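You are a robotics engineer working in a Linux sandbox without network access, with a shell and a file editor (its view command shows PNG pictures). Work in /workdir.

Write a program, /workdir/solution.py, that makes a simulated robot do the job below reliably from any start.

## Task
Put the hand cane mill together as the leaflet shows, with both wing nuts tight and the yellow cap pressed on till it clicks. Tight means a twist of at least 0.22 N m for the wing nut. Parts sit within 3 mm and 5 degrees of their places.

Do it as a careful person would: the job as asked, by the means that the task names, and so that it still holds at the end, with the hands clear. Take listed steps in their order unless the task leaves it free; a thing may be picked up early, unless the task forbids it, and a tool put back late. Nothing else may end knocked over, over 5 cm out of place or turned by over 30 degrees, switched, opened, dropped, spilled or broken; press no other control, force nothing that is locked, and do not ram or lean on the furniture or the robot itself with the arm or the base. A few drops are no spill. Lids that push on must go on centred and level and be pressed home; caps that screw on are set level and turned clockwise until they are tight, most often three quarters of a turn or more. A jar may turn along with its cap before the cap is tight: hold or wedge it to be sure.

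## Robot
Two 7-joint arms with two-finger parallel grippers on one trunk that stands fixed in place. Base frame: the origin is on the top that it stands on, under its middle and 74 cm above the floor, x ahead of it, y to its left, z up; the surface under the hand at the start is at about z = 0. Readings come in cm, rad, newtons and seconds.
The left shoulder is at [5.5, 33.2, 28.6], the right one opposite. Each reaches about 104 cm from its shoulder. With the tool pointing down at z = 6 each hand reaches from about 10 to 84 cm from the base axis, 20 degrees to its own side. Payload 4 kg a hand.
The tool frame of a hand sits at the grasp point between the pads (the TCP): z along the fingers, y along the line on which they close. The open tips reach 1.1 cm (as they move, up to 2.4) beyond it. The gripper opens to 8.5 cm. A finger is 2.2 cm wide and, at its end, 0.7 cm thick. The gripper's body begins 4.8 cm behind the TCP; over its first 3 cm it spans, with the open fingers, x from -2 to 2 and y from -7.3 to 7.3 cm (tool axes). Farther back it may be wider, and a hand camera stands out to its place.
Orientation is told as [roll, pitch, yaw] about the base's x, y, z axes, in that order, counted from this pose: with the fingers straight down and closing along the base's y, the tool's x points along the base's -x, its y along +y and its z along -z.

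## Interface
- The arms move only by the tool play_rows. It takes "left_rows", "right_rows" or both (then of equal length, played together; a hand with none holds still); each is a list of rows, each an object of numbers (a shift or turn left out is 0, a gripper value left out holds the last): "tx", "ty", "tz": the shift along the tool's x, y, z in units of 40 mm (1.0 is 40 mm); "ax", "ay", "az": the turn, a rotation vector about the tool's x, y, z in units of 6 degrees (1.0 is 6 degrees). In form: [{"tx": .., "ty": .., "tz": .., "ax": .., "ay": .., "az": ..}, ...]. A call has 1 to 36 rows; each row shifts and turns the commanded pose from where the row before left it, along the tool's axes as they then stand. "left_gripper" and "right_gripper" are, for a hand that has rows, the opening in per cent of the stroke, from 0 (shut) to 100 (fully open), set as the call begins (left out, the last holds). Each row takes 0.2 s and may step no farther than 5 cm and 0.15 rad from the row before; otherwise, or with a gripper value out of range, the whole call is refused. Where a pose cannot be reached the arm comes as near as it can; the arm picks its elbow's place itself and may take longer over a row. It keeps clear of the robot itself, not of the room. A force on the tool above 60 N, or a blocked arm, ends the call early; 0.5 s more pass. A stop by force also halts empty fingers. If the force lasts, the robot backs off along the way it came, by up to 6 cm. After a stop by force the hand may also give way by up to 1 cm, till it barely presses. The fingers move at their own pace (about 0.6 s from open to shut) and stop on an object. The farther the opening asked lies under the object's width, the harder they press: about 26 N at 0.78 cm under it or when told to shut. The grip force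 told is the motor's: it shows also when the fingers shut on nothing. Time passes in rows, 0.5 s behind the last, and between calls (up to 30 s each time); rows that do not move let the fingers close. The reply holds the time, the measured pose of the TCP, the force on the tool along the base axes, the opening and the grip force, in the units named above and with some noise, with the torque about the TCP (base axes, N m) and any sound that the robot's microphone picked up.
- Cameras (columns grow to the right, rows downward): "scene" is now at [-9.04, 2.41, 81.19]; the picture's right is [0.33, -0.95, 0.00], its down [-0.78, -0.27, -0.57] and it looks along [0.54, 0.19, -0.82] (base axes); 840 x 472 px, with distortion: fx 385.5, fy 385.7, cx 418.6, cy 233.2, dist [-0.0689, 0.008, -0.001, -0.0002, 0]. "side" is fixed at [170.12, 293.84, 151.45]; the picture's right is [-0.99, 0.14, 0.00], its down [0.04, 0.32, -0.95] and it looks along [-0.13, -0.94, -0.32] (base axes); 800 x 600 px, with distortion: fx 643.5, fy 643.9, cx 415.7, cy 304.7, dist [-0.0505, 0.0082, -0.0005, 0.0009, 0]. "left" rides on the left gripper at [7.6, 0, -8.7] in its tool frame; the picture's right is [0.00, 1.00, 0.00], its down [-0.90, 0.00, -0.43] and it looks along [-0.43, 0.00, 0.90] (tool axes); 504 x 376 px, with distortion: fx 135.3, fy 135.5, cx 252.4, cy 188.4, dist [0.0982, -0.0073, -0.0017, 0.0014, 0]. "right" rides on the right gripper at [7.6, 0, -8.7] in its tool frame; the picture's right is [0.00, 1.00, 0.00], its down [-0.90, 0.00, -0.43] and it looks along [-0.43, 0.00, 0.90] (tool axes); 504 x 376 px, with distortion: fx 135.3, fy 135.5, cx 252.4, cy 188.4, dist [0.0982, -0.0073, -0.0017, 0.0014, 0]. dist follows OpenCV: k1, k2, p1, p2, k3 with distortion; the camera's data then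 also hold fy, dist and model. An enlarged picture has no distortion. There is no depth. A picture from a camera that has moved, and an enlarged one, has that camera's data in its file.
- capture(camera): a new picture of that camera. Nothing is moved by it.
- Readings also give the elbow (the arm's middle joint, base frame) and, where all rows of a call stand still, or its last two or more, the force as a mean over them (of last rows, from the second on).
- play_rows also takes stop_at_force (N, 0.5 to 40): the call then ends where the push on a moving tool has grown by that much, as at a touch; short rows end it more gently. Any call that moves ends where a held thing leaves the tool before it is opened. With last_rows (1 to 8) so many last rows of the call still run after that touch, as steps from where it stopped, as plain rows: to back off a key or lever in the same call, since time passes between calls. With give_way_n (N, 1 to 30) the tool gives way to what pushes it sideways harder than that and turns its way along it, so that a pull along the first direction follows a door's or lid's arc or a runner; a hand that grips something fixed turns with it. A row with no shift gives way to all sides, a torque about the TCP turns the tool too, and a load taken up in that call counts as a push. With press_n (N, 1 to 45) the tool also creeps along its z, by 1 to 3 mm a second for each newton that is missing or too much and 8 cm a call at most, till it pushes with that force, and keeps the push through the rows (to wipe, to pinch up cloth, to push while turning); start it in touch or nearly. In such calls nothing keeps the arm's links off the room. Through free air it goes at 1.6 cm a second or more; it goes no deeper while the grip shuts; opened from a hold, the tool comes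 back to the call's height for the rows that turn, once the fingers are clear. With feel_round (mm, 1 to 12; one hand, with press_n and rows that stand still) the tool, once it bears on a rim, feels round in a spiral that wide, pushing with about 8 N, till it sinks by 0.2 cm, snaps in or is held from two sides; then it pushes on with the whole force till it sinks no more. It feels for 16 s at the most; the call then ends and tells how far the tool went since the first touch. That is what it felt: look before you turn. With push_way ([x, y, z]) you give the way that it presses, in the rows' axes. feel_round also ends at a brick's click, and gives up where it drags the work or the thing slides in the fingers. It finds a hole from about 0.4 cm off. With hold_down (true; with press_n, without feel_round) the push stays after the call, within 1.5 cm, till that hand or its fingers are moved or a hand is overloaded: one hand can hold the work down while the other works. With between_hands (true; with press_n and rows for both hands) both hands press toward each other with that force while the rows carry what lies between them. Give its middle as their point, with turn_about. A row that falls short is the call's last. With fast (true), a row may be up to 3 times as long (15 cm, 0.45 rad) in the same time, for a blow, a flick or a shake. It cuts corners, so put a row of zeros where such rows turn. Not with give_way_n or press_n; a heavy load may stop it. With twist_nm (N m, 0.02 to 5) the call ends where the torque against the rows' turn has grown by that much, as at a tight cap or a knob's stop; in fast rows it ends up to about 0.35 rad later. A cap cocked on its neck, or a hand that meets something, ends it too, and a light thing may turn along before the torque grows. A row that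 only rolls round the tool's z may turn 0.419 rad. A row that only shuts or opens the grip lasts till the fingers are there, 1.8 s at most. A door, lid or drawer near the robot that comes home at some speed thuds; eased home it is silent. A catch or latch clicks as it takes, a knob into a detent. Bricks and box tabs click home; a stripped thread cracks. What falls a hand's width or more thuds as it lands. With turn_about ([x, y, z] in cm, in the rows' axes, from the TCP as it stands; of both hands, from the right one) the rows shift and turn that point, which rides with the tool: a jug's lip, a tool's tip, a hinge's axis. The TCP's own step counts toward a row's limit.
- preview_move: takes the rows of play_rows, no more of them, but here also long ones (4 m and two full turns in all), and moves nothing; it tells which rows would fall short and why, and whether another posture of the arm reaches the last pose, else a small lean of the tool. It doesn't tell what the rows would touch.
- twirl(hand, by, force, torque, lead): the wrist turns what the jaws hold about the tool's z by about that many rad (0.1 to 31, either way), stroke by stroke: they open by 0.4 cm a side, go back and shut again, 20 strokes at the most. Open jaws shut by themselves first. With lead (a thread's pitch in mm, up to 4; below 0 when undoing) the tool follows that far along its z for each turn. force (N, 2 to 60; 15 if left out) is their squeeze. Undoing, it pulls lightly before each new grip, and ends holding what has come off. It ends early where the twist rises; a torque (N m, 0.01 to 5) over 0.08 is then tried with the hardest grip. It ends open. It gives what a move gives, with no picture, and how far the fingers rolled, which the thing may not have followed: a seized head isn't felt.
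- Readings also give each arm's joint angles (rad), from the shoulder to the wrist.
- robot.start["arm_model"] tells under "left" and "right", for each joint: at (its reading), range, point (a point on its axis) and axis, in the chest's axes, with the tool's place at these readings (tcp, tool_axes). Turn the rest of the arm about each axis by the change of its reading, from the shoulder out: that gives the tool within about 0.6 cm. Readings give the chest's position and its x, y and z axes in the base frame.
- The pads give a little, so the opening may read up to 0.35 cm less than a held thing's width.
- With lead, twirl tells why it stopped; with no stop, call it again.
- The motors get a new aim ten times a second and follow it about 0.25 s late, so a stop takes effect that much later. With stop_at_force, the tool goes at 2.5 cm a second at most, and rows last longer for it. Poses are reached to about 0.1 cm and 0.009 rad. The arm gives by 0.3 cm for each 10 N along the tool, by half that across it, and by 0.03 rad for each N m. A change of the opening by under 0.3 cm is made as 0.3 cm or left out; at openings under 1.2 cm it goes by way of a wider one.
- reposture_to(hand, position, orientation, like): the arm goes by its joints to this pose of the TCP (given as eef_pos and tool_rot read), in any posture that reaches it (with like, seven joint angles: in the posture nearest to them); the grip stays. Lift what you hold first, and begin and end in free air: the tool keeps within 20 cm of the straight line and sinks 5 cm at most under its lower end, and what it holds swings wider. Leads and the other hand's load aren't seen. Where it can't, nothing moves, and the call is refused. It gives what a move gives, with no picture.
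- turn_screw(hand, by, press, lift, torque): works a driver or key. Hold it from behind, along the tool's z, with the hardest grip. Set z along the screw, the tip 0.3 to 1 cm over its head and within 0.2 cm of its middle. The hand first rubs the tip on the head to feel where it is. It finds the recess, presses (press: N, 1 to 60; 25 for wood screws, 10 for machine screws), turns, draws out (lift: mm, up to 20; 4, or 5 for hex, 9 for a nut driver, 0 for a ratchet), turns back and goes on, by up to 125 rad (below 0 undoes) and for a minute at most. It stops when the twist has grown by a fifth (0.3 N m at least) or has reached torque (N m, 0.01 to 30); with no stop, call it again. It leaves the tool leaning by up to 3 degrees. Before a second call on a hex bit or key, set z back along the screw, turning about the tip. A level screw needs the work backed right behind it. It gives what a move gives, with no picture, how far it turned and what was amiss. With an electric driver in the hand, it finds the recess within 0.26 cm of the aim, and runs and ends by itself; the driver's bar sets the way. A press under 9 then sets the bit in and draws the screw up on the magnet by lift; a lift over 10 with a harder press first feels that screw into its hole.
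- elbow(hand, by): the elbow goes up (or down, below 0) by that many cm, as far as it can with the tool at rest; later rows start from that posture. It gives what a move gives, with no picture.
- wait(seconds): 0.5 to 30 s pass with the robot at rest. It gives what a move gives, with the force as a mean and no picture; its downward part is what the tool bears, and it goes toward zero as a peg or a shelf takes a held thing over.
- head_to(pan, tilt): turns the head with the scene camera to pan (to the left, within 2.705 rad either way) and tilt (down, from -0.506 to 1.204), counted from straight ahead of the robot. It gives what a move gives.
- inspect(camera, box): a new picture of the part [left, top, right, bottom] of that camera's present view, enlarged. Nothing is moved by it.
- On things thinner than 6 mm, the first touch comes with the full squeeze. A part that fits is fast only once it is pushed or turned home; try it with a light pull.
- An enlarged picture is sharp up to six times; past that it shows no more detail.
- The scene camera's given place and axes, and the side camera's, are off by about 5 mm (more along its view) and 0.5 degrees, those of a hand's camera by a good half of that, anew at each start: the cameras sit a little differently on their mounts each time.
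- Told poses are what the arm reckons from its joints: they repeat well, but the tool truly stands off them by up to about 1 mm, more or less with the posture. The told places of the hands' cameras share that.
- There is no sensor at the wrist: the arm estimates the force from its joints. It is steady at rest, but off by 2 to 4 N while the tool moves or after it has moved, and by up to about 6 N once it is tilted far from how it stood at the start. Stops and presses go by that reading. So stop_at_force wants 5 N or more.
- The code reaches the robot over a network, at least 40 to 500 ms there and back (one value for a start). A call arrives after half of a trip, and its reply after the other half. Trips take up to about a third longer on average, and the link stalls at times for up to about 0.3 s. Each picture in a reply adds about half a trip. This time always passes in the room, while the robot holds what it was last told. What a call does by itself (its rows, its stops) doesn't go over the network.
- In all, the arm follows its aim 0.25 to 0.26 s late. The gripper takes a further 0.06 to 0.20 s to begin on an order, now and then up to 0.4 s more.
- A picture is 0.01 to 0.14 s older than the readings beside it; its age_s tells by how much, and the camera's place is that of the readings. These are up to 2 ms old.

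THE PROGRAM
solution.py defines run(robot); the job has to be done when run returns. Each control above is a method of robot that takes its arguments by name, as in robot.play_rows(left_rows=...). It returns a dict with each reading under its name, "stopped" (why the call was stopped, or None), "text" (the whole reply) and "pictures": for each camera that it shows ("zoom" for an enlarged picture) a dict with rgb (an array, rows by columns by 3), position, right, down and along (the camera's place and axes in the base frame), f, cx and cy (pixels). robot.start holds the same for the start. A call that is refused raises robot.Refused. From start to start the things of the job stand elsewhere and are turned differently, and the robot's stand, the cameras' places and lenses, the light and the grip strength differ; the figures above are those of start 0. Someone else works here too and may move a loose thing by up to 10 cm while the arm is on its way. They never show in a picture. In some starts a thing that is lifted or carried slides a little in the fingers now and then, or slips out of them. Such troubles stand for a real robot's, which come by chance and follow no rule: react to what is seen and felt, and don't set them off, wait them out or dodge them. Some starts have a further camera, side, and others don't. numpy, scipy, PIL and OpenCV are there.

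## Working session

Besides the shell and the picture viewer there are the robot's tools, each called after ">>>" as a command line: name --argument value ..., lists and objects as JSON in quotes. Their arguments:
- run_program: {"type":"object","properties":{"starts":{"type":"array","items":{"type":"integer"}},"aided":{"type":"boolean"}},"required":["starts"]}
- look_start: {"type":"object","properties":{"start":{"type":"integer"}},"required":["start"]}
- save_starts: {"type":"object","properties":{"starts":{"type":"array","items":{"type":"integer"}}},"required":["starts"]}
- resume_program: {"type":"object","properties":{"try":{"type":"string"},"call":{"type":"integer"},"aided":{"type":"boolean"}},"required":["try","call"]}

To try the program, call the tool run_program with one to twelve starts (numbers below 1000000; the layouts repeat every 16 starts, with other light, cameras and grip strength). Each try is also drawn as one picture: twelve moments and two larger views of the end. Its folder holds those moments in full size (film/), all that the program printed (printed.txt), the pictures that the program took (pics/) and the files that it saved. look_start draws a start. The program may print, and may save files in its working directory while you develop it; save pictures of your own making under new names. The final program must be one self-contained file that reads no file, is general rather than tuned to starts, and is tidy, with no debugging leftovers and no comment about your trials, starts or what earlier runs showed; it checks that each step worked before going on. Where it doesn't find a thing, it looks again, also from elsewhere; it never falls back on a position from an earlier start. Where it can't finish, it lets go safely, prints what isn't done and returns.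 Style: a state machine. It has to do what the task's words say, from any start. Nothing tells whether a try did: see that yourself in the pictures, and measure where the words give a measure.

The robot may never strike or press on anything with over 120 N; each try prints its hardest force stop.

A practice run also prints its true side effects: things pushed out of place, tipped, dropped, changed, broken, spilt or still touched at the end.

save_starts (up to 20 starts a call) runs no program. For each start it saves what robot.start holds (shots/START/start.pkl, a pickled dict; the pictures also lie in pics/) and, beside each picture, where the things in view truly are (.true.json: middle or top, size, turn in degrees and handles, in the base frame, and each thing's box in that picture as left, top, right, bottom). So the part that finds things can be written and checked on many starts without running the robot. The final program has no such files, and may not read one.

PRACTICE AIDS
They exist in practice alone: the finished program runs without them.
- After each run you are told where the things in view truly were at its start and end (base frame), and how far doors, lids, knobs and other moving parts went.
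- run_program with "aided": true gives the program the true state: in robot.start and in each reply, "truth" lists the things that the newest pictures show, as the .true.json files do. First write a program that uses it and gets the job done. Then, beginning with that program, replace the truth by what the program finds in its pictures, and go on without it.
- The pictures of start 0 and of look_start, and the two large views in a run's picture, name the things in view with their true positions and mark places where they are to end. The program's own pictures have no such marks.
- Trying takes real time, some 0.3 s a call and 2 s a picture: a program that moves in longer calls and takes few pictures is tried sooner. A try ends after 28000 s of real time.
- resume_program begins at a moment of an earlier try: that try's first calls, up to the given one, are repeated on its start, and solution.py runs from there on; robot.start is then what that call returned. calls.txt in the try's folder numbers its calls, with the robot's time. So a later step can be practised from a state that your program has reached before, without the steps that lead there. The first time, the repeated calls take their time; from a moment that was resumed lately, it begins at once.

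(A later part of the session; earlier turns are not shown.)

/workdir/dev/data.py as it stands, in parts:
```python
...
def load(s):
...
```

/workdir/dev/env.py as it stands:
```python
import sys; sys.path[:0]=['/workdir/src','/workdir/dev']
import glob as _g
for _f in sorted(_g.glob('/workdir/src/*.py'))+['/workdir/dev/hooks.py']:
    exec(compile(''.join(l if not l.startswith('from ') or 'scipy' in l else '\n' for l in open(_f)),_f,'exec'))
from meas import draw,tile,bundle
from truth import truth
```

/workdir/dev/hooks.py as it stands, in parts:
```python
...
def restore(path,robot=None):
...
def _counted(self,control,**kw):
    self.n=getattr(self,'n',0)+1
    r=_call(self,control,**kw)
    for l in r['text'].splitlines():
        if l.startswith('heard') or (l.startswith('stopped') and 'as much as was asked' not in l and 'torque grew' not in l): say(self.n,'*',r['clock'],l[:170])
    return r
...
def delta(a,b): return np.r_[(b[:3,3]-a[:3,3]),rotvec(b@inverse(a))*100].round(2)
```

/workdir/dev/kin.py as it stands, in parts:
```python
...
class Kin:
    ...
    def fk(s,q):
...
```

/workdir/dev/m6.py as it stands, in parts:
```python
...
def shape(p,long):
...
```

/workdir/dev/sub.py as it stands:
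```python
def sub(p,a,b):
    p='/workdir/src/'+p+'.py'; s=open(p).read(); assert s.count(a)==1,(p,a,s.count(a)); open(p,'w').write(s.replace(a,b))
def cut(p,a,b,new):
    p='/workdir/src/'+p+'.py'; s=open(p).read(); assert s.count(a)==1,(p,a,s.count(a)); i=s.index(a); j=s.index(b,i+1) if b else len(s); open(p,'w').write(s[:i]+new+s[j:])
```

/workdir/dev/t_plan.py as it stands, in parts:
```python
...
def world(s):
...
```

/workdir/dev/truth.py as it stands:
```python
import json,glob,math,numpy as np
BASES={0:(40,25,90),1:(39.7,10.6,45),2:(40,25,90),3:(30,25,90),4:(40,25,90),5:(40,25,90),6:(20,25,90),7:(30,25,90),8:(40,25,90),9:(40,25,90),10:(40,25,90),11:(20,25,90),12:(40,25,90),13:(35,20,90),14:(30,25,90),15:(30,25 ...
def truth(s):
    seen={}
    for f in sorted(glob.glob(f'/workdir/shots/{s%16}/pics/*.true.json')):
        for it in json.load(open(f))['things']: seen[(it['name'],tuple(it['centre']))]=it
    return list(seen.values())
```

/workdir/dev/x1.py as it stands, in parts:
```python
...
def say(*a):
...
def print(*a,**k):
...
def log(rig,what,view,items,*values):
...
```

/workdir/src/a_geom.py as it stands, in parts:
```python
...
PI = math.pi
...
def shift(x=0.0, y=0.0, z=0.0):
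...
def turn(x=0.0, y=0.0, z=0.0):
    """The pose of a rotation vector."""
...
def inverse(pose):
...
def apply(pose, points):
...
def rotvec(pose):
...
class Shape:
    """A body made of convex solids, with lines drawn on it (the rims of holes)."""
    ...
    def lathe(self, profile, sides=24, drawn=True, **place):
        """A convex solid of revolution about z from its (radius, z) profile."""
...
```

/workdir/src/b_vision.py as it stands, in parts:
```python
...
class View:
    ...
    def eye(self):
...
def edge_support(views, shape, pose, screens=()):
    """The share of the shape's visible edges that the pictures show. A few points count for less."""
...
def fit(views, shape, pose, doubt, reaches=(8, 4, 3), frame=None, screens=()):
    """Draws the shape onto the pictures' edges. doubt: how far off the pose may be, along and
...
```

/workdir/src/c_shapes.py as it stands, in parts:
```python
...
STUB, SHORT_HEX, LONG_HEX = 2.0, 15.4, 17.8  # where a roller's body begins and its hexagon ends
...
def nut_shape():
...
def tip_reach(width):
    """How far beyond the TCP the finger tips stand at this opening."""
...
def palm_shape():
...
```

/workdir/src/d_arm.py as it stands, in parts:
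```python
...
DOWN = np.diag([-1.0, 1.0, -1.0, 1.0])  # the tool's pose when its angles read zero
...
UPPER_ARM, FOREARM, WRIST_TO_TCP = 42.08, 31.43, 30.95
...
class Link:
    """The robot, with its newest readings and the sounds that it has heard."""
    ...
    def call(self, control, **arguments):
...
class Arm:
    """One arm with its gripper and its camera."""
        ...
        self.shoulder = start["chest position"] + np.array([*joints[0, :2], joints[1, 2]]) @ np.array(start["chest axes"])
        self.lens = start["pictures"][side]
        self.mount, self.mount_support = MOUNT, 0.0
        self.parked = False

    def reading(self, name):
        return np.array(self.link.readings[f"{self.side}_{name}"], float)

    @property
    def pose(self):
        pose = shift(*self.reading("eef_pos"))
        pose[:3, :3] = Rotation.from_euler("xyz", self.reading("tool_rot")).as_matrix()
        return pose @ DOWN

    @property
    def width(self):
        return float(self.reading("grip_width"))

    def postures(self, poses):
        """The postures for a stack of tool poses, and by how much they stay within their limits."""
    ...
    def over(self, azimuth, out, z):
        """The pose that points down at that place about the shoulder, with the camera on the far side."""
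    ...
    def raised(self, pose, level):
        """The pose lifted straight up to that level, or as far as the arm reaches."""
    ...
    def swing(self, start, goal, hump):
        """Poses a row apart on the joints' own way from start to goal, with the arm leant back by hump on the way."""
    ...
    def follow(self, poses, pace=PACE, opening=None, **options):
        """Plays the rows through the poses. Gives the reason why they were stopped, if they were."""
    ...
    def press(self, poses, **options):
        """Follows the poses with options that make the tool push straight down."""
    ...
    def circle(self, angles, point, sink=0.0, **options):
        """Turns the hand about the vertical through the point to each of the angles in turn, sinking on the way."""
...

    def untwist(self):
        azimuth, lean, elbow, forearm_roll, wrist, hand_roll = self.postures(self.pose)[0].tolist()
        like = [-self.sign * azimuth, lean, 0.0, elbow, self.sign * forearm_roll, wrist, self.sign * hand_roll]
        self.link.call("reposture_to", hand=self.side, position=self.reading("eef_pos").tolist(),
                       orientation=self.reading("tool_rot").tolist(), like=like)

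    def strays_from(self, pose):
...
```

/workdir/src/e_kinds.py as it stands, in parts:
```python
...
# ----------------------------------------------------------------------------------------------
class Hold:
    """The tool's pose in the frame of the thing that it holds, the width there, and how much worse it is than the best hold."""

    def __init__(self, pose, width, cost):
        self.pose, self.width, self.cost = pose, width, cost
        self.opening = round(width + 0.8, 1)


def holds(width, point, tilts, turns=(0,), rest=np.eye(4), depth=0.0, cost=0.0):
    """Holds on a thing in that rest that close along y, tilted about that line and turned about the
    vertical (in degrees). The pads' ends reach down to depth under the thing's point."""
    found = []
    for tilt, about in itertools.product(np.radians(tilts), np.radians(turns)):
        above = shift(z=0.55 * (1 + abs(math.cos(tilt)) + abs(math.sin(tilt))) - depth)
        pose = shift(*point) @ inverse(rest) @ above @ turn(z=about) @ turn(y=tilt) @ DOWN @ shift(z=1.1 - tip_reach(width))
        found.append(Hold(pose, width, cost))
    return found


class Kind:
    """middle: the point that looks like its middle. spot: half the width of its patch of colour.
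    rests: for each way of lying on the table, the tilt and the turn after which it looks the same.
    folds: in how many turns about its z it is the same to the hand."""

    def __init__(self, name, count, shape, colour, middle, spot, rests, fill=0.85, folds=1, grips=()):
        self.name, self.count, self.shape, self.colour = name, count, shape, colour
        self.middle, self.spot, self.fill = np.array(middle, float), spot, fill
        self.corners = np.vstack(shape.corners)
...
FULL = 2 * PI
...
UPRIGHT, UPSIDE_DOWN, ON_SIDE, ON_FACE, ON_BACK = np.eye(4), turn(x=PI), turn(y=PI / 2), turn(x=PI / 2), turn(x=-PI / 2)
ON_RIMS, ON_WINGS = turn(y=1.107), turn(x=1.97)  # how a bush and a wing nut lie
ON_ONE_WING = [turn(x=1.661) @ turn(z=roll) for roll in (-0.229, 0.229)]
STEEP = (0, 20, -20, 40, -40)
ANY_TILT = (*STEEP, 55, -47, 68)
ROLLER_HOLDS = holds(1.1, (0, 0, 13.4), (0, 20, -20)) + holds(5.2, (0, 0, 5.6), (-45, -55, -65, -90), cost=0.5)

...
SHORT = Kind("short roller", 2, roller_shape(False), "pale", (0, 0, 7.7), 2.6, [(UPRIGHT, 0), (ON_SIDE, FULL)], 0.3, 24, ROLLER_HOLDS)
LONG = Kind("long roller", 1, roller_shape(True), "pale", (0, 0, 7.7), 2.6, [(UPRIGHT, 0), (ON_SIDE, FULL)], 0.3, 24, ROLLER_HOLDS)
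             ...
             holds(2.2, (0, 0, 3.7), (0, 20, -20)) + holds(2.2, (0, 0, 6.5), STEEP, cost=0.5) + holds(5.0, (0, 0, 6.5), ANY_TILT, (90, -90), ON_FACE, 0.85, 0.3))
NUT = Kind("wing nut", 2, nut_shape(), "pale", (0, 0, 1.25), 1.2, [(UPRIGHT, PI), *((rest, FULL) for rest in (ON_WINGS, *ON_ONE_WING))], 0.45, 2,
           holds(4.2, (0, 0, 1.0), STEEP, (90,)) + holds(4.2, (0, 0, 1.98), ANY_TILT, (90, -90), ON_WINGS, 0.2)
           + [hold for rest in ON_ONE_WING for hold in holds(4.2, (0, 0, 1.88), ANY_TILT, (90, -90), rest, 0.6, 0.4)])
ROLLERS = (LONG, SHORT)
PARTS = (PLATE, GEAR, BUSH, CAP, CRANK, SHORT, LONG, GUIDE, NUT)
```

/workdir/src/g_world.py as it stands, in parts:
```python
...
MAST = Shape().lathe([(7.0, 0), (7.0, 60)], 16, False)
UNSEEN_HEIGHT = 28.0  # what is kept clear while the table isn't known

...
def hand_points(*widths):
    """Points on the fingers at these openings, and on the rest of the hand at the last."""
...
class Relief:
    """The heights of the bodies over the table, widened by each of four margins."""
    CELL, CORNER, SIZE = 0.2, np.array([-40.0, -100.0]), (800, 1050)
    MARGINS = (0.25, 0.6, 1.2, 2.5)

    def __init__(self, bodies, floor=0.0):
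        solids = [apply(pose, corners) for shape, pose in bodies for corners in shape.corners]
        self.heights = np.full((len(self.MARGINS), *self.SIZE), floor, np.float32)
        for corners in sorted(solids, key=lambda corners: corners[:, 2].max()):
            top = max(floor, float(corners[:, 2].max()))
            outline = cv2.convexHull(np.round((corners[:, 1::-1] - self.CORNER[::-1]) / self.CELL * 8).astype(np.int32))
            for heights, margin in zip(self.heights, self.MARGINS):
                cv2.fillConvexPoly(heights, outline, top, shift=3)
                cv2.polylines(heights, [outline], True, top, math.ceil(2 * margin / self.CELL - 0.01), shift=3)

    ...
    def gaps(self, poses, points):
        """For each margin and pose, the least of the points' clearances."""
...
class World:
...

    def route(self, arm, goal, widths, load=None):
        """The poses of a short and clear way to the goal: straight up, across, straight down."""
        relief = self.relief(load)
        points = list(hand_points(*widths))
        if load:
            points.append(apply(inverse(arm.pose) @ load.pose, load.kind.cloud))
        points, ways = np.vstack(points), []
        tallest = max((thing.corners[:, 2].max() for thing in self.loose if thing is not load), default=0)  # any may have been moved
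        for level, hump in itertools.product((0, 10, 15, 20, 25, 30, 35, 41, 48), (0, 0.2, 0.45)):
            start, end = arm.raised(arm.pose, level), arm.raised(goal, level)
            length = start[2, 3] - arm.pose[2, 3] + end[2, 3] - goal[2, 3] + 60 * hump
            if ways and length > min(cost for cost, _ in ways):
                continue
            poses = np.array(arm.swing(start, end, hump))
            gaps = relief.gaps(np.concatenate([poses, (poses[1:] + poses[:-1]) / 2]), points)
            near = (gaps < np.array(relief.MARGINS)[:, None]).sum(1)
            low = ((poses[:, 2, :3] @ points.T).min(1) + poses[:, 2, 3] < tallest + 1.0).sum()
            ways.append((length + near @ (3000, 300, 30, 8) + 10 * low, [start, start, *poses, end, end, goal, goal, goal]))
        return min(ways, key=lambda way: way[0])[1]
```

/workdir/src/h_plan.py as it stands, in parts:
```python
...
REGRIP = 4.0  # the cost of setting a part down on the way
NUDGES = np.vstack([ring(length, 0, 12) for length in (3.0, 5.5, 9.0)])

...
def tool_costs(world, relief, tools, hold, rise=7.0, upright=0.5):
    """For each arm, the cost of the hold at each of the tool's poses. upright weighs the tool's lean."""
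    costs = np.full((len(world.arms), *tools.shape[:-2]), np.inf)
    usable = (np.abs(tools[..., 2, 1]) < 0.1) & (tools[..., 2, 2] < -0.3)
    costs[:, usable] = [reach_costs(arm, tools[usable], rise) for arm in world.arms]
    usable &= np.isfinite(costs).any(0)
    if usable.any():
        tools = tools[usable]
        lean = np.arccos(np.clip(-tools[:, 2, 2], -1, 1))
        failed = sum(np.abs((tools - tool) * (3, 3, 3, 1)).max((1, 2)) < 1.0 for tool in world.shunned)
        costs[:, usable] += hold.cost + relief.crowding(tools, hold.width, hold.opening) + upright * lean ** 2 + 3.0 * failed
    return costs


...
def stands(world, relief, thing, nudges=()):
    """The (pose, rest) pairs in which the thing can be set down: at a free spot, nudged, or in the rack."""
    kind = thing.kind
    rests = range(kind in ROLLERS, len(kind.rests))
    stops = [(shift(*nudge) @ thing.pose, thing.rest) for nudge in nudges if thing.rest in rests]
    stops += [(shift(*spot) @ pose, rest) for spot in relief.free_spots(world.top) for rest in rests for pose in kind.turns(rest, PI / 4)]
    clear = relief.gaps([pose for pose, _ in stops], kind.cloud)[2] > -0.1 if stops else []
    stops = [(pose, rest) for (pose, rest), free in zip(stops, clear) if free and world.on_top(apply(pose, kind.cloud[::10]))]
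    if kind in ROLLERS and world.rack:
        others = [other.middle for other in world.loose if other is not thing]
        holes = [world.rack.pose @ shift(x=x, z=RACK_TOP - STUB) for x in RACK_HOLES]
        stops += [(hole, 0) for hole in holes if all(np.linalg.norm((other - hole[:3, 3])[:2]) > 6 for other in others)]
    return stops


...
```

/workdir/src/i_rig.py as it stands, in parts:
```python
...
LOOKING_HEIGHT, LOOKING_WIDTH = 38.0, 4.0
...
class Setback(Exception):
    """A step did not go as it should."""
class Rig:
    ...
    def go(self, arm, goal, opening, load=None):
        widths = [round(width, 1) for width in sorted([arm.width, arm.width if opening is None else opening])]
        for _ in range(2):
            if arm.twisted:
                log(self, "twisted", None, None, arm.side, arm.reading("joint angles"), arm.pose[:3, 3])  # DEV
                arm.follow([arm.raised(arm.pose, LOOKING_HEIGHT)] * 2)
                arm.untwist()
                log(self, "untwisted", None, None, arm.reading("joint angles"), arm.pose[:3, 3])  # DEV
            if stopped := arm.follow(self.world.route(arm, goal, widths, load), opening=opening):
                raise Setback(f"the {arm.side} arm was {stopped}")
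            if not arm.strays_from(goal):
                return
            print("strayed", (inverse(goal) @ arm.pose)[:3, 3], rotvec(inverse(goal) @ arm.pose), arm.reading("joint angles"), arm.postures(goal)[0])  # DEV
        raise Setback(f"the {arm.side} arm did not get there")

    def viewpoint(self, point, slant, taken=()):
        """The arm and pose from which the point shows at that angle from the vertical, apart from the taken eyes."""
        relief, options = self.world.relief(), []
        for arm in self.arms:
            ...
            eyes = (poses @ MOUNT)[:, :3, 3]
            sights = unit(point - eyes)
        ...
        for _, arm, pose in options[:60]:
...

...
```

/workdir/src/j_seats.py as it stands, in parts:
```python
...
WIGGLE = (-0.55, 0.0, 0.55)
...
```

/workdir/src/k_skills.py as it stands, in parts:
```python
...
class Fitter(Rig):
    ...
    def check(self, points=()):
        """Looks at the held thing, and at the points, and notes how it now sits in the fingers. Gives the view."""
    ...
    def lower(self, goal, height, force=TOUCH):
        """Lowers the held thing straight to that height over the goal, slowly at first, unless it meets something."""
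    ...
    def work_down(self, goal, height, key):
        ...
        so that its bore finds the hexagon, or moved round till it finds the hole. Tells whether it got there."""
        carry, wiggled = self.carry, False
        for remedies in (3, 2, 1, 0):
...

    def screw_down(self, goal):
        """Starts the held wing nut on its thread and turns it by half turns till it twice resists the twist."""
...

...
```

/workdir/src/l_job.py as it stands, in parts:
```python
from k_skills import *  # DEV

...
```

View /tmp/m.png

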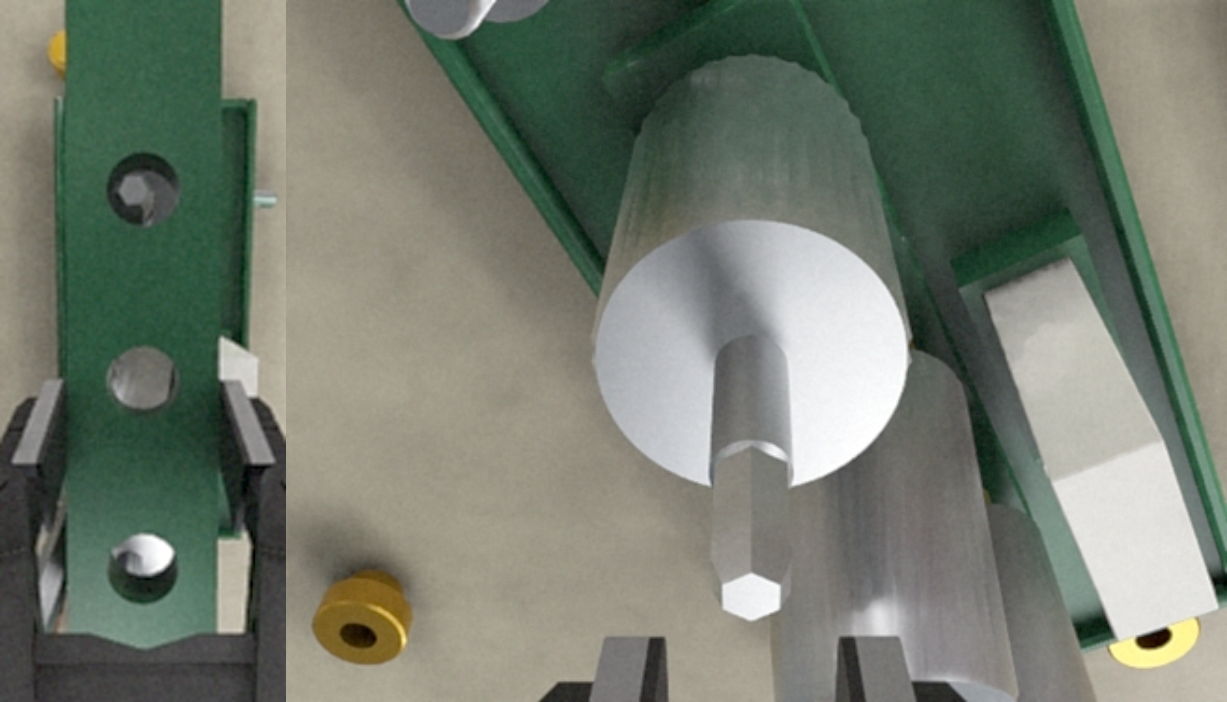

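```bash
cd /workdir && python3 - <<'E'
exec(open('/workdir/dev/env.py').read())
o=[]
for f in ('038_start8/203_aim','034_start8/187_aim','034_start8/193_aim'):
    v,_=restore(f'runs/{f}.pkl'); o.append(cv2.resize(v.rgb[90:330,205:305],None,fx=2.6,fy=2.6,interpolation=cv2.INTER_CUBIC))
v,_=restore('runs/038_start8/201_check.pkl'); o.append(cv2.resize(v.rgb,(836,624)))
cv2.imwrite('/tmp/m.png',(255*(np.hstack(o)/255.)**.7).astype(np.uint8)[...,::-1])
E
sed -n '200,207p' runs/038_start8/calls.txt
```

```text
200 589.4 s play_rows
201 589.6 s inspect
202 594.3 s play_rows
203 594.5 s inspect
204 596.2 s play_rows
205 600.1 s play_rows
206 600.3 s inspect
207 601.9 s play_rows
```

View /tmp/m.png

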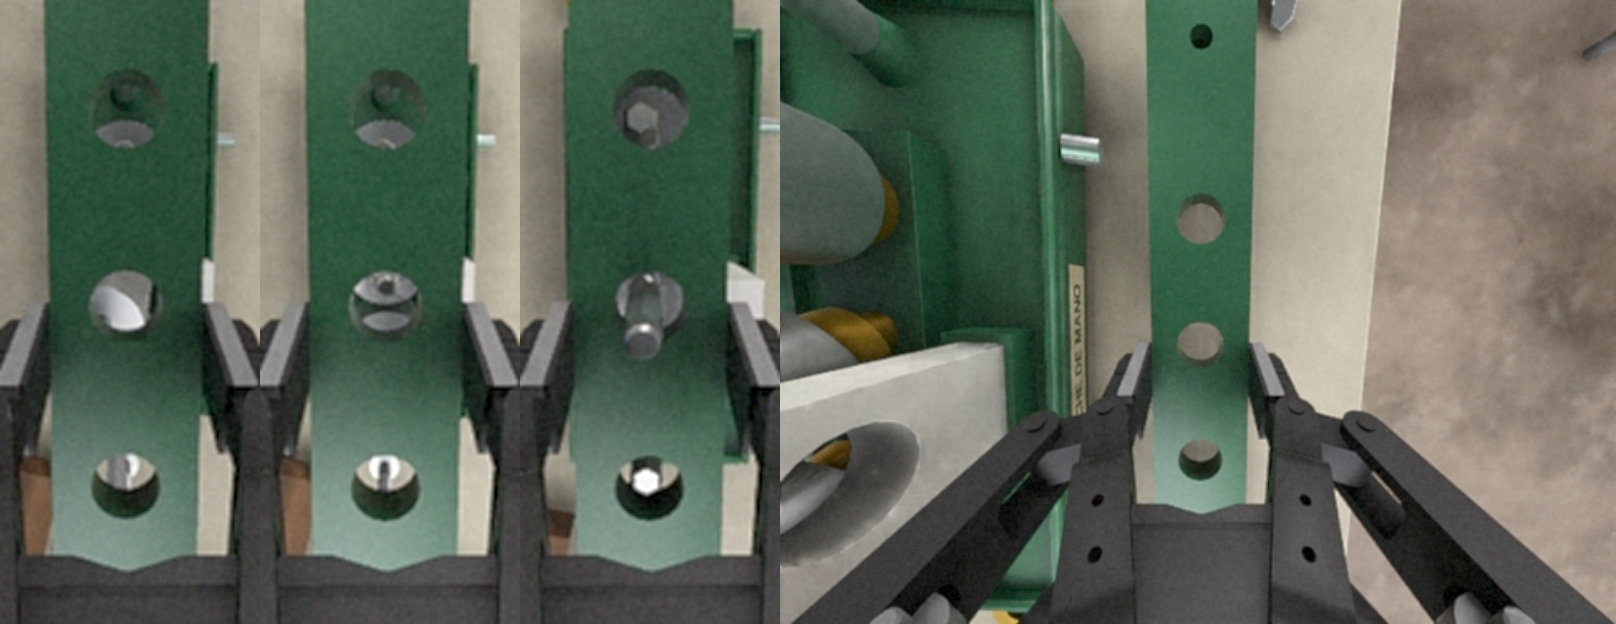

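```bash
cd /workdir && ls runs/038_start8/film runs/038_start8/*.jpg | tr '\n' ' ' | sed 's#runs/038_start8/##g' | cut -c1-900; awk '/CHOOSE/{p=($3=="6")} p' runs/038_start8/log.txt | grep -E "CHOOSE|sight|down|line" | cut -c1-130;  python3 dev/mont.py /tmp/m.png 3 0.62 runs/038_start8/{165_sits,187_check,189_aim,195_sits,197_sight,201_check}.jpg
```

```text
050_other.jpg 050_sight.jpg 053_pinch.jpg 057_other.jpg 057_sight.jpg 060_sight.jpg 064_check.jpg 066_aim.jpg 066_check.jpg 071_sits.jpg 076_sight.jpg 080_check.jpg 083_aim.jpg 083_check.jpg 088_sits.jpg 091_sight.jpg 095_check.jpg 097_aim.jpg 097_check.jpg 102_sits.jpg 106_sight.jpg 110_check.jpg 112_aim.jpg 112_check.jpg 122_sits.jpg 124_sight.jpg 128_check.jpg 130_aim.jpg 130_check.jpg 143_aim.jpg 143_check.jpg 149_sits.jpg 151_other.jpg 151_sight.jpg 153_sight.jpg 157_check.jpg 159_aim.jpg 159_check.jpg 165_sits.jpg 168_sight.jpg 172_check.jpg 174_check.jpg 179_sight.jpg 183_sight.jpg 187_check.jpg 189_aim.jpg 189_check.jpg 195_sits.jpg 197_sight.jpg 201_check.jpg 203_aim.jpg 203_check.jpg 206_aim.jpg 206_check.jpg 220_sits.jpg  film: 00_0s.png 01_21s.png 02_49s.png 03_78s.png 04_144s.png 05_211s.png 06_249s.png 07_313s.png 08_394s.png 09_505s.png 10_639s.png 11_800s.png 
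165 CHOOSE 6 short roller 9.95 ('short roller', '[28.8 15.2 2.6]', 'right', False, 0, 1, 1) 497.50
168 sight 0.70 [.03 .09 -.00 .00 -.00 .37]
169 down [-.02 -.02 -.03 .18 -.21 -.30]
175 line 1 [.02 -.03 -.03 .01 -.36 -.07]
179 sight 0.68 [-.01 .02 -.00 -.00 .00 .12]
179 CHOOSE 6 short roller 3.06 ('short roller', '[52.0 -5.0 2.6]', 'left', False, 70, 1, None) 535.60
183 sight 0.69 [-.06 -.05 -.00 -.00 .00 .24]
184 down [-.07 -.03 -.06 -.15 -.19 -.10]
191 line 2 [.03 .02 -.01 .02 -.48 -.17]
```

View /tmp/m.png

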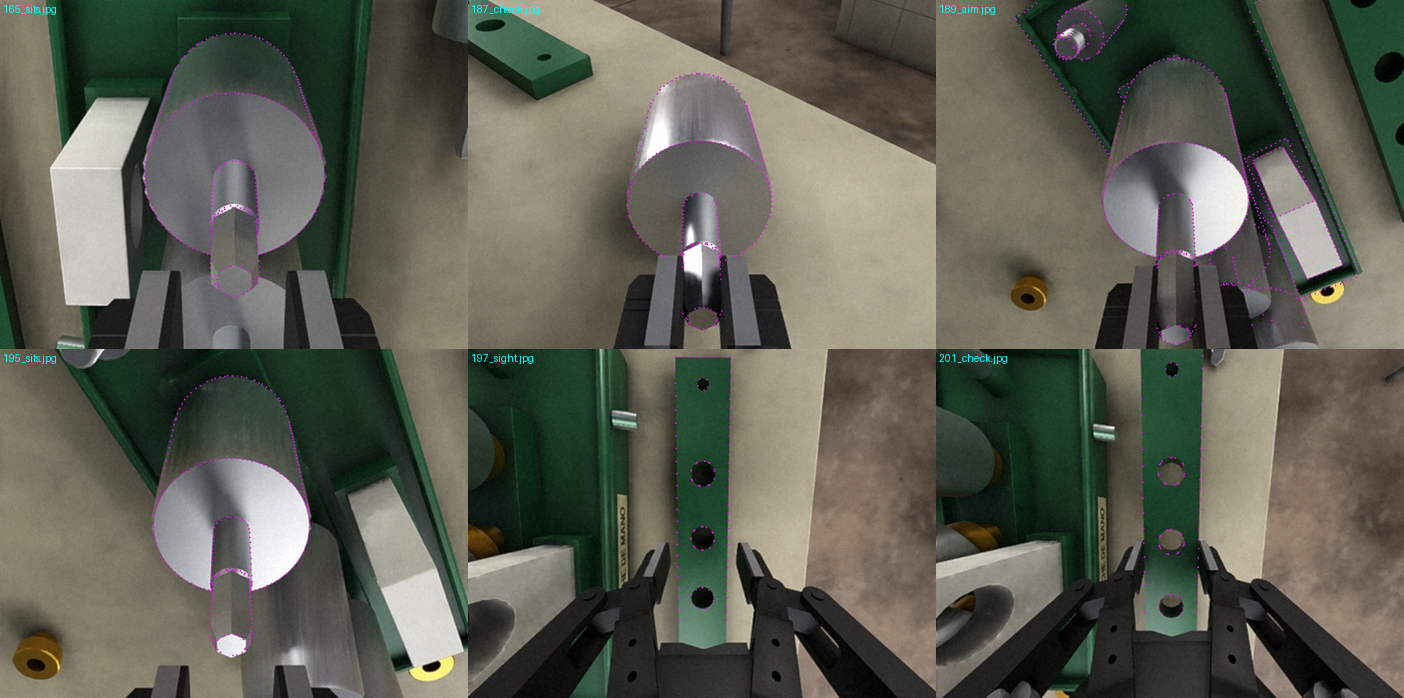

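```bash
cd /workdir && grep -h " pinch " runs/038_start*/log.txt; python3 dev/mont.py /tmp/m.png 3 0.55 $(ls runs/038_start0/*pinch.jpg | tail -1) runs/038_start0/067_sight.jpg runs/038_start0/375_sight.jpg $(ls runs/038_start4/*pinch.jpg | head -1) runs/038_start4/052_sight.jpg runs/038_start4/421_other.jpg; sed -n '/^59[0-9] /,$p' runs/038_start4/log.txt | grep -v -E " (line|down) " | cut -c1-120
```

```text
53 pinch 4.68 4.80 1.09
63 pinch 0.47 2.00 1.41
48 pinch 0.48 2.80 1.27
53 pinch 5.72 6.20 0.62
592 check 0.78 [-.02 -.01 -.00 -.02 -.37 -.12] 1.81 -2.30
594 check 0.78 [.00 .01 .00 -.01 .04 -.14] 1.81 -1.70
594 aim 0.65 [-.17 -.00 .07 .00 .00 -.03]
597 lower True 1.97
598 wiggle None [-.00 .08 1.1 -.14 .06 -.33]
599 lower True 1.05
600 feel None [-.22 .23 .54 -1.5 -1.1 7.4]
601 lower True 0.55
602 wiggle None [-.17 .25 .49 -1.6 -.94 7.8]
603 lower True 0.49
605 check 0.91 [.09 -.03 .03 -.27 -7.8 .32] 1.81 -1.80
605 aim 0.66 [-.16 -.09 .10 .00 .00 -.28]
607 lower True 3.24
608 * 1514.2 stopped in row 2 (left hand): it sank and bears again, or is held from two sides; the commanded pose is now
608 feel it sank and bears again, or is held from two  [-.01 .11 -.19 -.41 -.20 -.02]
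609 lower False -0.19
612 sits 0.56 [-.04 .28 .09 .84 4.7 3.6]
612 CHOOSE 17 cap 0.30 ('cap', '[35.7 75.1 1.1]', 'left', False, 0, 0, None) 1519.20
614 sight 0.83 [.03 -.00 -.00 .00 .00 -.00]
618 check 0.78 [-.12 -.04 .14 .00 -1.6 .71] 2.44 -0.30
621 check 0.86 [.04 -.00 -.04 -.23 .04 .00] 2.44 0.70
621 aim 0.59 [-.10 .07 .07 -.00 -.00 .42]
623 lower True 1.11
624 feel None [-.03 -.33 1.1 .33 .23 -2.2]
625 lower True 1.06
626 feel None [.00 -.66 1.1 -.37 .03 -2.2]
627 lower True 1.05
628 feel None [-.08 -.88 1.0 -.38 -.47 -2.5]
629 lower True 1.07
631 check 0.89 [.03 -.00 -.03 -.25 -5.0 .33] 2.44 -0.10
631 aim 0.54 [-.04 -.01 -.02 -.00 .00 .55]
634 lower False 0.21
648 * 1625.2 heard: snap
648 press ['heard: snap'] 27.70 [.14 -.06 -.68 -.19 -.50 .20]
650 sits 0.92 [.07 -.03 .14 .75 .39 -.88]
! The mill is put together.
```

View /tmp/m.png

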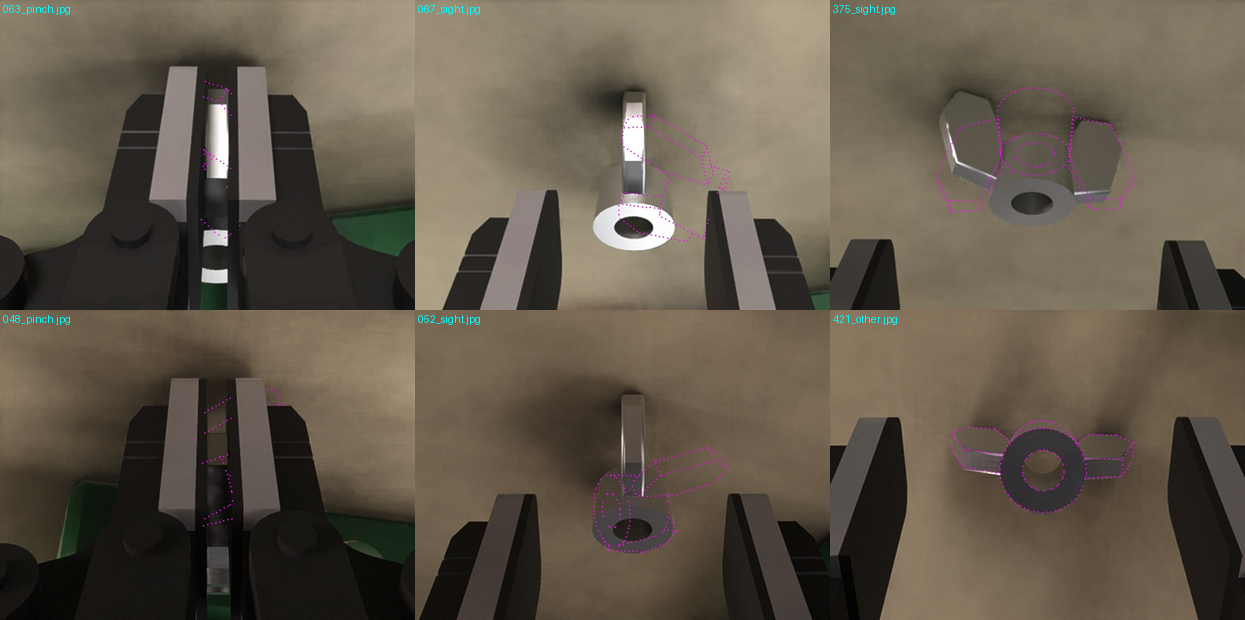

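```bash
cd /workdir && python3 - <<'E'
exec(open('/workdir/dev/env.py').read())
from kin import Kin
st=pickle.load(open('/workdir/shots/0/start.pkl','rb')); k=Kin(st,'left')
class FR: start=st
arm=Arm(Link(FR()),'left')
for q in ([1.6,1.5,1.0,1.1,.07,1.2,-1.9],[.10,1.5,-1.0,.93,-.05,1.3,1.9],[1.5,1.4,1.0,.96,-.19,1.3,-1.7],[.04,.55,-.93,1.8,.5,1.1,.94]):
    P,R,pt,ax=k.fk(q); T=np.eye(4); T[:3,:3]=R; T[:3,3]=P; p=arm.postures(T)[0]
    print('tcp',P,'elbow',pt[3],'wrist',pt[5],'canon',p,'elbow z',round(28.6+42.08*math.cos(p[1]),1))
E
```

```text
tcp [49.404 -5.898  4.202] elbow [ 5.598 -9.029 31.036] wrist [ 28.358 -25.032  16.404] canon [-1.203  1.313  1.076  1.033  1.511 -2.413] elbow z 39.3
tcp [ 45.155 -13.266   7.153] elbow [47.809 29.621 32.107] wrist [65.226  6.214 20.403] canon [-0.425  1.294  0.952 -0.998  1.562  2.337] elbow z 40.1
tcp [48.067 -9.945  3.525] elbow [ 9.763 -8.406 35.218] wrist [ 32.45  -27.073  24.036] canon [-1.156  1.246  0.935  0.763  1.44  -2.188] elbow z 42.0
tcp [37.244  8.929 18.436] elbow [27.57  32.914 64.732] wrist [37.986  7.556 49.347] canon [-0.672  0.374  1.822  0.024  0.992  1.412] elbow z 67.8
```

```bash
cd /workdir && cat > /tmp/ed.py <<'E'
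exec(open('/workdir/dev/sub.py').read())
cut('e_kinds','class Hold:','class Kind','''class Hold:
    """The tool's pose in the frame of the thing that it holds, the width there, how much worse it is
    than the best hold, and how far the tool may lean from the vertical with it."""

    def __init__(self, pose, width, cost, lean=1.27):
        self.pose, self.width, self.cost, self.lean = pose, width, cost, lean
        self.opening = round(width + 0.8, 1)


def holds(width, point, tilts, turns=(0,), rest=np.eye(4), depth=0.0, cost=0.0, **limits):
    """Holds on a thing in that rest that close along y, tilted about that line and turned about the
    vertical (in degrees). The pads' ends reach down to depth under the thing's point."""
    found = []
    for tilt, about in itertools.product(np.radians(tilts), np.radians(turns)):
        above = shift(z=0.55 * (1 + abs(math.cos(tilt)) + abs(math.sin(tilt))) - depth)
        pose = shift(*point) @ inverse(rest) @ above @ turn(z=about) @ turn(y=tilt) @ DOWN @ shift(z=1.1 - tip_reach(width))
        found.append(Hold(pose, width, cost, **limits))
    return found


''')
sub('e_kinds','holds(1.1, (0, 0, 13.4), (0, 20, -20))','holds(1.1, (0, 0, 13.4), (0, 20, -20), lean=0.6)')
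cut('e_kinds','NUT = Kind("wing nut"','ROLLERS = (LONG','''NUT = Kind("wing nut", 2, nut_shape(), "pale", (0, 0, 1.25), 1.2,
           [(UPRIGHT, PI), (ON_WINGS, FULL), (UPSIDE_DOWN, PI), *((rest, FULL) for rest in ON_ONE_WING)], 0.45, 2,
           holds(4.2, (0, 0, 1.0), STEEP, (90,)) + holds(4.2, (0, 0, 1.98), ANY_TILT, (90, -90), ON_WINGS, 0.2)
           + holds(4.2, (0, 0, 1.88), ANY_TILT, (90,), UPSIDE_DOWN, 0.4)
           + [hold for rest in ON_ONE_WING for hold in holds(4.2, (0, 0, 1.88), ANY_TILT, (90, -90), rest, 0.6, 0.4)])
''')
sub('h_plan','(tools[..., 2, 2] < -0.3)','(tools[..., 2, 2] < -math.cos(hold.lean))')
sub('h_plan','''    rests = range(kind in ROLLERS, len(kind.rests))
''','''    rests = [rest for rest in range(len(kind.rests)) if (kind, rest) not in SHAKY]
''')
sub('h_plan','''NUDGES = ''','''SHAKY = ((LONG, 0), (SHORT, 0), (NUT, 2), (NUT, 3), (NUT, 4))  # rests in which nothing is set down on the table
NUDGES = ''')
sub('h_plan','for nudge in nudges if thing.rest in rests]','for nudge in nudges if kind not in ROLLERS or thing.rest]')
# arm
cut('d_arm','''    @property
    def twisted(self):''','''    def untwist''','''    def lift_elbow(self):
        """Brings the elbow back up, where it has sunk to one side on the way."""
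        lean = self.postures(self.pose)[0][1]
        sunk = self.shoulder[2] + UPPER_ARM * math.cos(lean) - self.reading("elbow")[2]
        if sunk > 4.0:
            self.link.call("elbow", hand=self.side, by=round(float(sunk), 1))
            say(self.link.n, "elbow", round(sunk, 1), self.reading("elbow"), self.reading("joint angles"))  # DEV

''')
sub('d_arm','''    def untwist(self):
''','''    def untwist(self):
        """Brings the joints into the posture that the ways are planned for."""
''')
cut('i_rig','''        for _ in range(2):
            if arm.twisted''','''    def viewpoint''','''        for again in (False, True):
            if again or abs(arm.reading("joint angles")[2]) > 1.5:
                log(self, "twisted", None, None, arm.side, arm.reading("joint angles"), arm.pose[:3, 3])  # DEV
                arm.follow([arm.raised(arm.pose, LOOKING_HEIGHT)] * 2)
                arm.untwist()
                log(self, "untwisted", None, None, arm.reading("joint angles"), arm.pose[:3, 3])  # DEV
            way = self.world.route(arm, goal, widths, load)
            stopped = arm.follow(way, opening=opening)
            if not stopped and not arm.strays_from(way[-1]):
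                arm.lift_elbow()
                stopped = arm.follow([goal] * 3)
                if not stopped and not arm.strays_from(goal):
                    return
            if stopped:
                raise Setback(f"the {arm.side} arm was {stopped}")
            print("strayed", (inverse(way[-1]) @ arm.pose)[:3, 3], rotvec(inverse(way[-1]) @ arm.pose), arm.reading("joint angles"), arm.postures(way[-1])[0])  # DEV
        raise Setback(f"the {arm.side} arm did not get there")

''')
sub('g_world','''    MARGINS = (0.25, 0.6, 1.2, 2.5)

    def __init__(self, bodies, floor=0.0):''','''
    def __init__(self, bodies, floor=0.0, margins=MARGINS):''')
sub('g_world','widened by each of four margins','widened by each of the margins')
sub('g_world','(len(self.MARGINS), *self.SIZE)','(len(margins), *self.SIZE)')
sub('g_world','zip(self.heights, self.MARGINS)','zip(self.heights, margins)')
sub('g_world','''UNSEEN_HEIGHT =''','''MARGINS = (0.25, 0.6, 1.2, 2.5)
MAY_MOVE = 10.0  # how far someone else may have moved a loose thing
UNSEEN_HEIGHT =''')
cut('g_world','''    def route(self''',None,'''    def route(self, arm, goal, widths, load=None):
        """The poses of a short and clear way to above the goal: straight up, then across."""
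        relief = self.relief(load)
        maybe = Relief([thing.body for thing in self.loose if thing is not load], margins=(MAY_MOVE,))
        points = list(hand_points(*widths))
        if load:
            points.append(apply(inverse(arm.pose) @ load.pose, load.kind.cloud))
        points, ways = np.vstack(points), []
        for level, hump in itertools.product((0, 10, 15, 20, 25, 30, 35, 41, 48), (0, 0.2, 0.45)):
            start, end = arm.raised(arm.pose, level), arm.raised(goal, level)
            length = start[2, 3] - arm.pose[2, 3] + end[2, 3] - goal[2, 3] + 60 * hump
            if ways and length > min(cost for cost, _ in ways):
                continue
            poses = np.array(arm.swing(start, end, hump))
            near = (relief.gaps(np.concatenate([poses, (poses[1:] + poses[:-1]) / 2]), points) < np.array(MARGINS)[:, None]).sum(1)
            strain = np.maximum(0, 0.1 - arm.postures(poses)[1]).sum()
            cost = length + near @ (3000, 300, 30, 8) + 10 * (maybe.gaps(poses, points) < 1.0).sum() + 200 * strain
            ways.append((cost, [start, start, *poses, end]))
        return min(ways, key=lambda way: way[0])[1]
''')
cut('k_skills','''        carry, wiggled = self.carry, False''','''    def screw_down''','''        carry, arm, hopeful, wiggled = self.carry, self.carry.arm, True, False
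        for _ in range(4):
            self.lower(goal, height - 0.4)
            if carry.empty:
                raise Setback(f"the {carry.thing.kind.name} is not in the fingers")
            if carry.over(goal) < height + 0.3 or not hopeful:
                break
            wiggled = not wiggled and carry.over(goal) < key + 0.2
            if wiggled:
                stopped = arm.circle([WIGGLE[0], WIGGLE[-1], 0.0], carry.pose[:3, 3], press_n=5)
            else:
                stopped = arm.press([arm.pose] * 2, press_n=8, feel_round=2.5)
                hopeful = bool(stopped)
            log(self, "wiggle" if wiggled else "feel", None, None, stopped and stopped[30:75], delta(goal, carry.pose))  # DEV
            self.check()
        return carry.over(goal) < height + 0.3

''')
s=open('/workdir/dev/x1.py').read()
open('/workdir/dev/x1.py','w').write(s+"Link.n=0\n")
s=open('/workdir/dev/hooks.py').read(); print('it sank' in s, 'torque grew' in s, 'torque grew' in open('/workdir/dev/x1.py').read())
E
python3 /tmp/ed.py; grep -n "torque grew" dev/*.py | cut -c1-200; cat > /tmp/t.py <<'E'
exec(open('/workdir/dev/env.py').read())
import glob,re
def variant(long,v):
    top = LONG_HEX if long else SHORT_HEX
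    s=Shape().lathe([(0.5, 0), (0.6, 0.1), (0.6, STUB - 0.01)])
    if v==0: s.lathe([(2.51, STUB), (2.51, 10.0)], 32)
    if v==1: s.lathe([(2.5, STUB),(2.58,2.15),(2.58,9.85), (2.5, 10.0)], 32)
    if v==2: s.lathe([(2.5, STUB),(2.58,2.4),(2.58,9.6), (2.5, 10.0)], 32)
    if v==3: s.lathe([(2.5, STUB),(2.55,2.2),(2.55,9.8), (2.5, 10.0)], 32)
    s.lathe([(0.6, 10.01), (0.6, 12.9)]).lathe([(0.55, 12.91), (0.55, top - 0.4), (0.385, top)])
    return s.lathe([(0.4, top + 0.01), (0.4, 18.68), (0.28, 18.8)]) if long else s
V={(l,v):variant(l,v) for l in (0,1) for v in range(4)}; R={}
for f in sorted(glob.glob('/workdir/runs/03[48]*/*_s*.pkl')+glob.glob('/workdir/runs/034*/*_check.pkl')):
    view,items=restore(f); shape,pose=items[0]; top=max(np.vstack(shape.corners)[:,2])
    if top<15: continue
    what=f.split('_')[-1][:-4]; up=pose[2,2]>.9
    if what=='check':
        if np.ptp(np.vstack(view.screens[0][0].corners)[:,1])<9: continue
        view.screens.append((palm_shape(),view.screens[0][1]))
    for v in range(4):
        sh=V[int(top>17),v]; p=fit([view],sh,pose,np.array([.3,.3,.5,.02,.02,.05]),(8,5,3),shift(*apply(pose,(0,0,7.7))))
        z=apply(p,(0,0,7.7))[2]; ref=(11.5 if what=='sits' else 7.7 if z<8.05 else 8.4) if up else 2.6
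        R.setdefault((what,up),{}).setdefault(v,[]).append((edge_support([view],sh,p),z-ref if what!='check' else 0))
for k in R: print(k,len(R[k][0]),[np.median(R[k][v],0).round(2).tolist() for v in range(4)])
E
python3 /tmp/t.py
```

```text
False True False
dev/hooks.py:28:        if l.startswith('heard') or (l.startswith('stopped') and 'as much as was asked' not in l and 'torque grew' not in l): say(self.n,'*',r['clock'],l[:170])
('sight', np.True_) 30 [[0.77, -0.01], [0.83, 0.01], [0.81, 0.03], [0.8, 0.04]]
('sits', np.True_) 24 [[0.74, 0.03], [0.85, 0.05], [0.83, 0.09], [0.81, 0.11]]
('sight', np.False_) 25 [[0.65, -0.07], [0.76, -0.07], [0.76, -0.06], [0.73, -0.05]]
('check', np.False_) 12 [[0.73, 0.0], [0.81, 0.0], [0.8, 0.0], [0.78, 0.0]]
('check', np.True_) 25 [[0.69, 0.0], [0.7, 0.0], [0.68, 0.0], [0.72, 0.0]]
```

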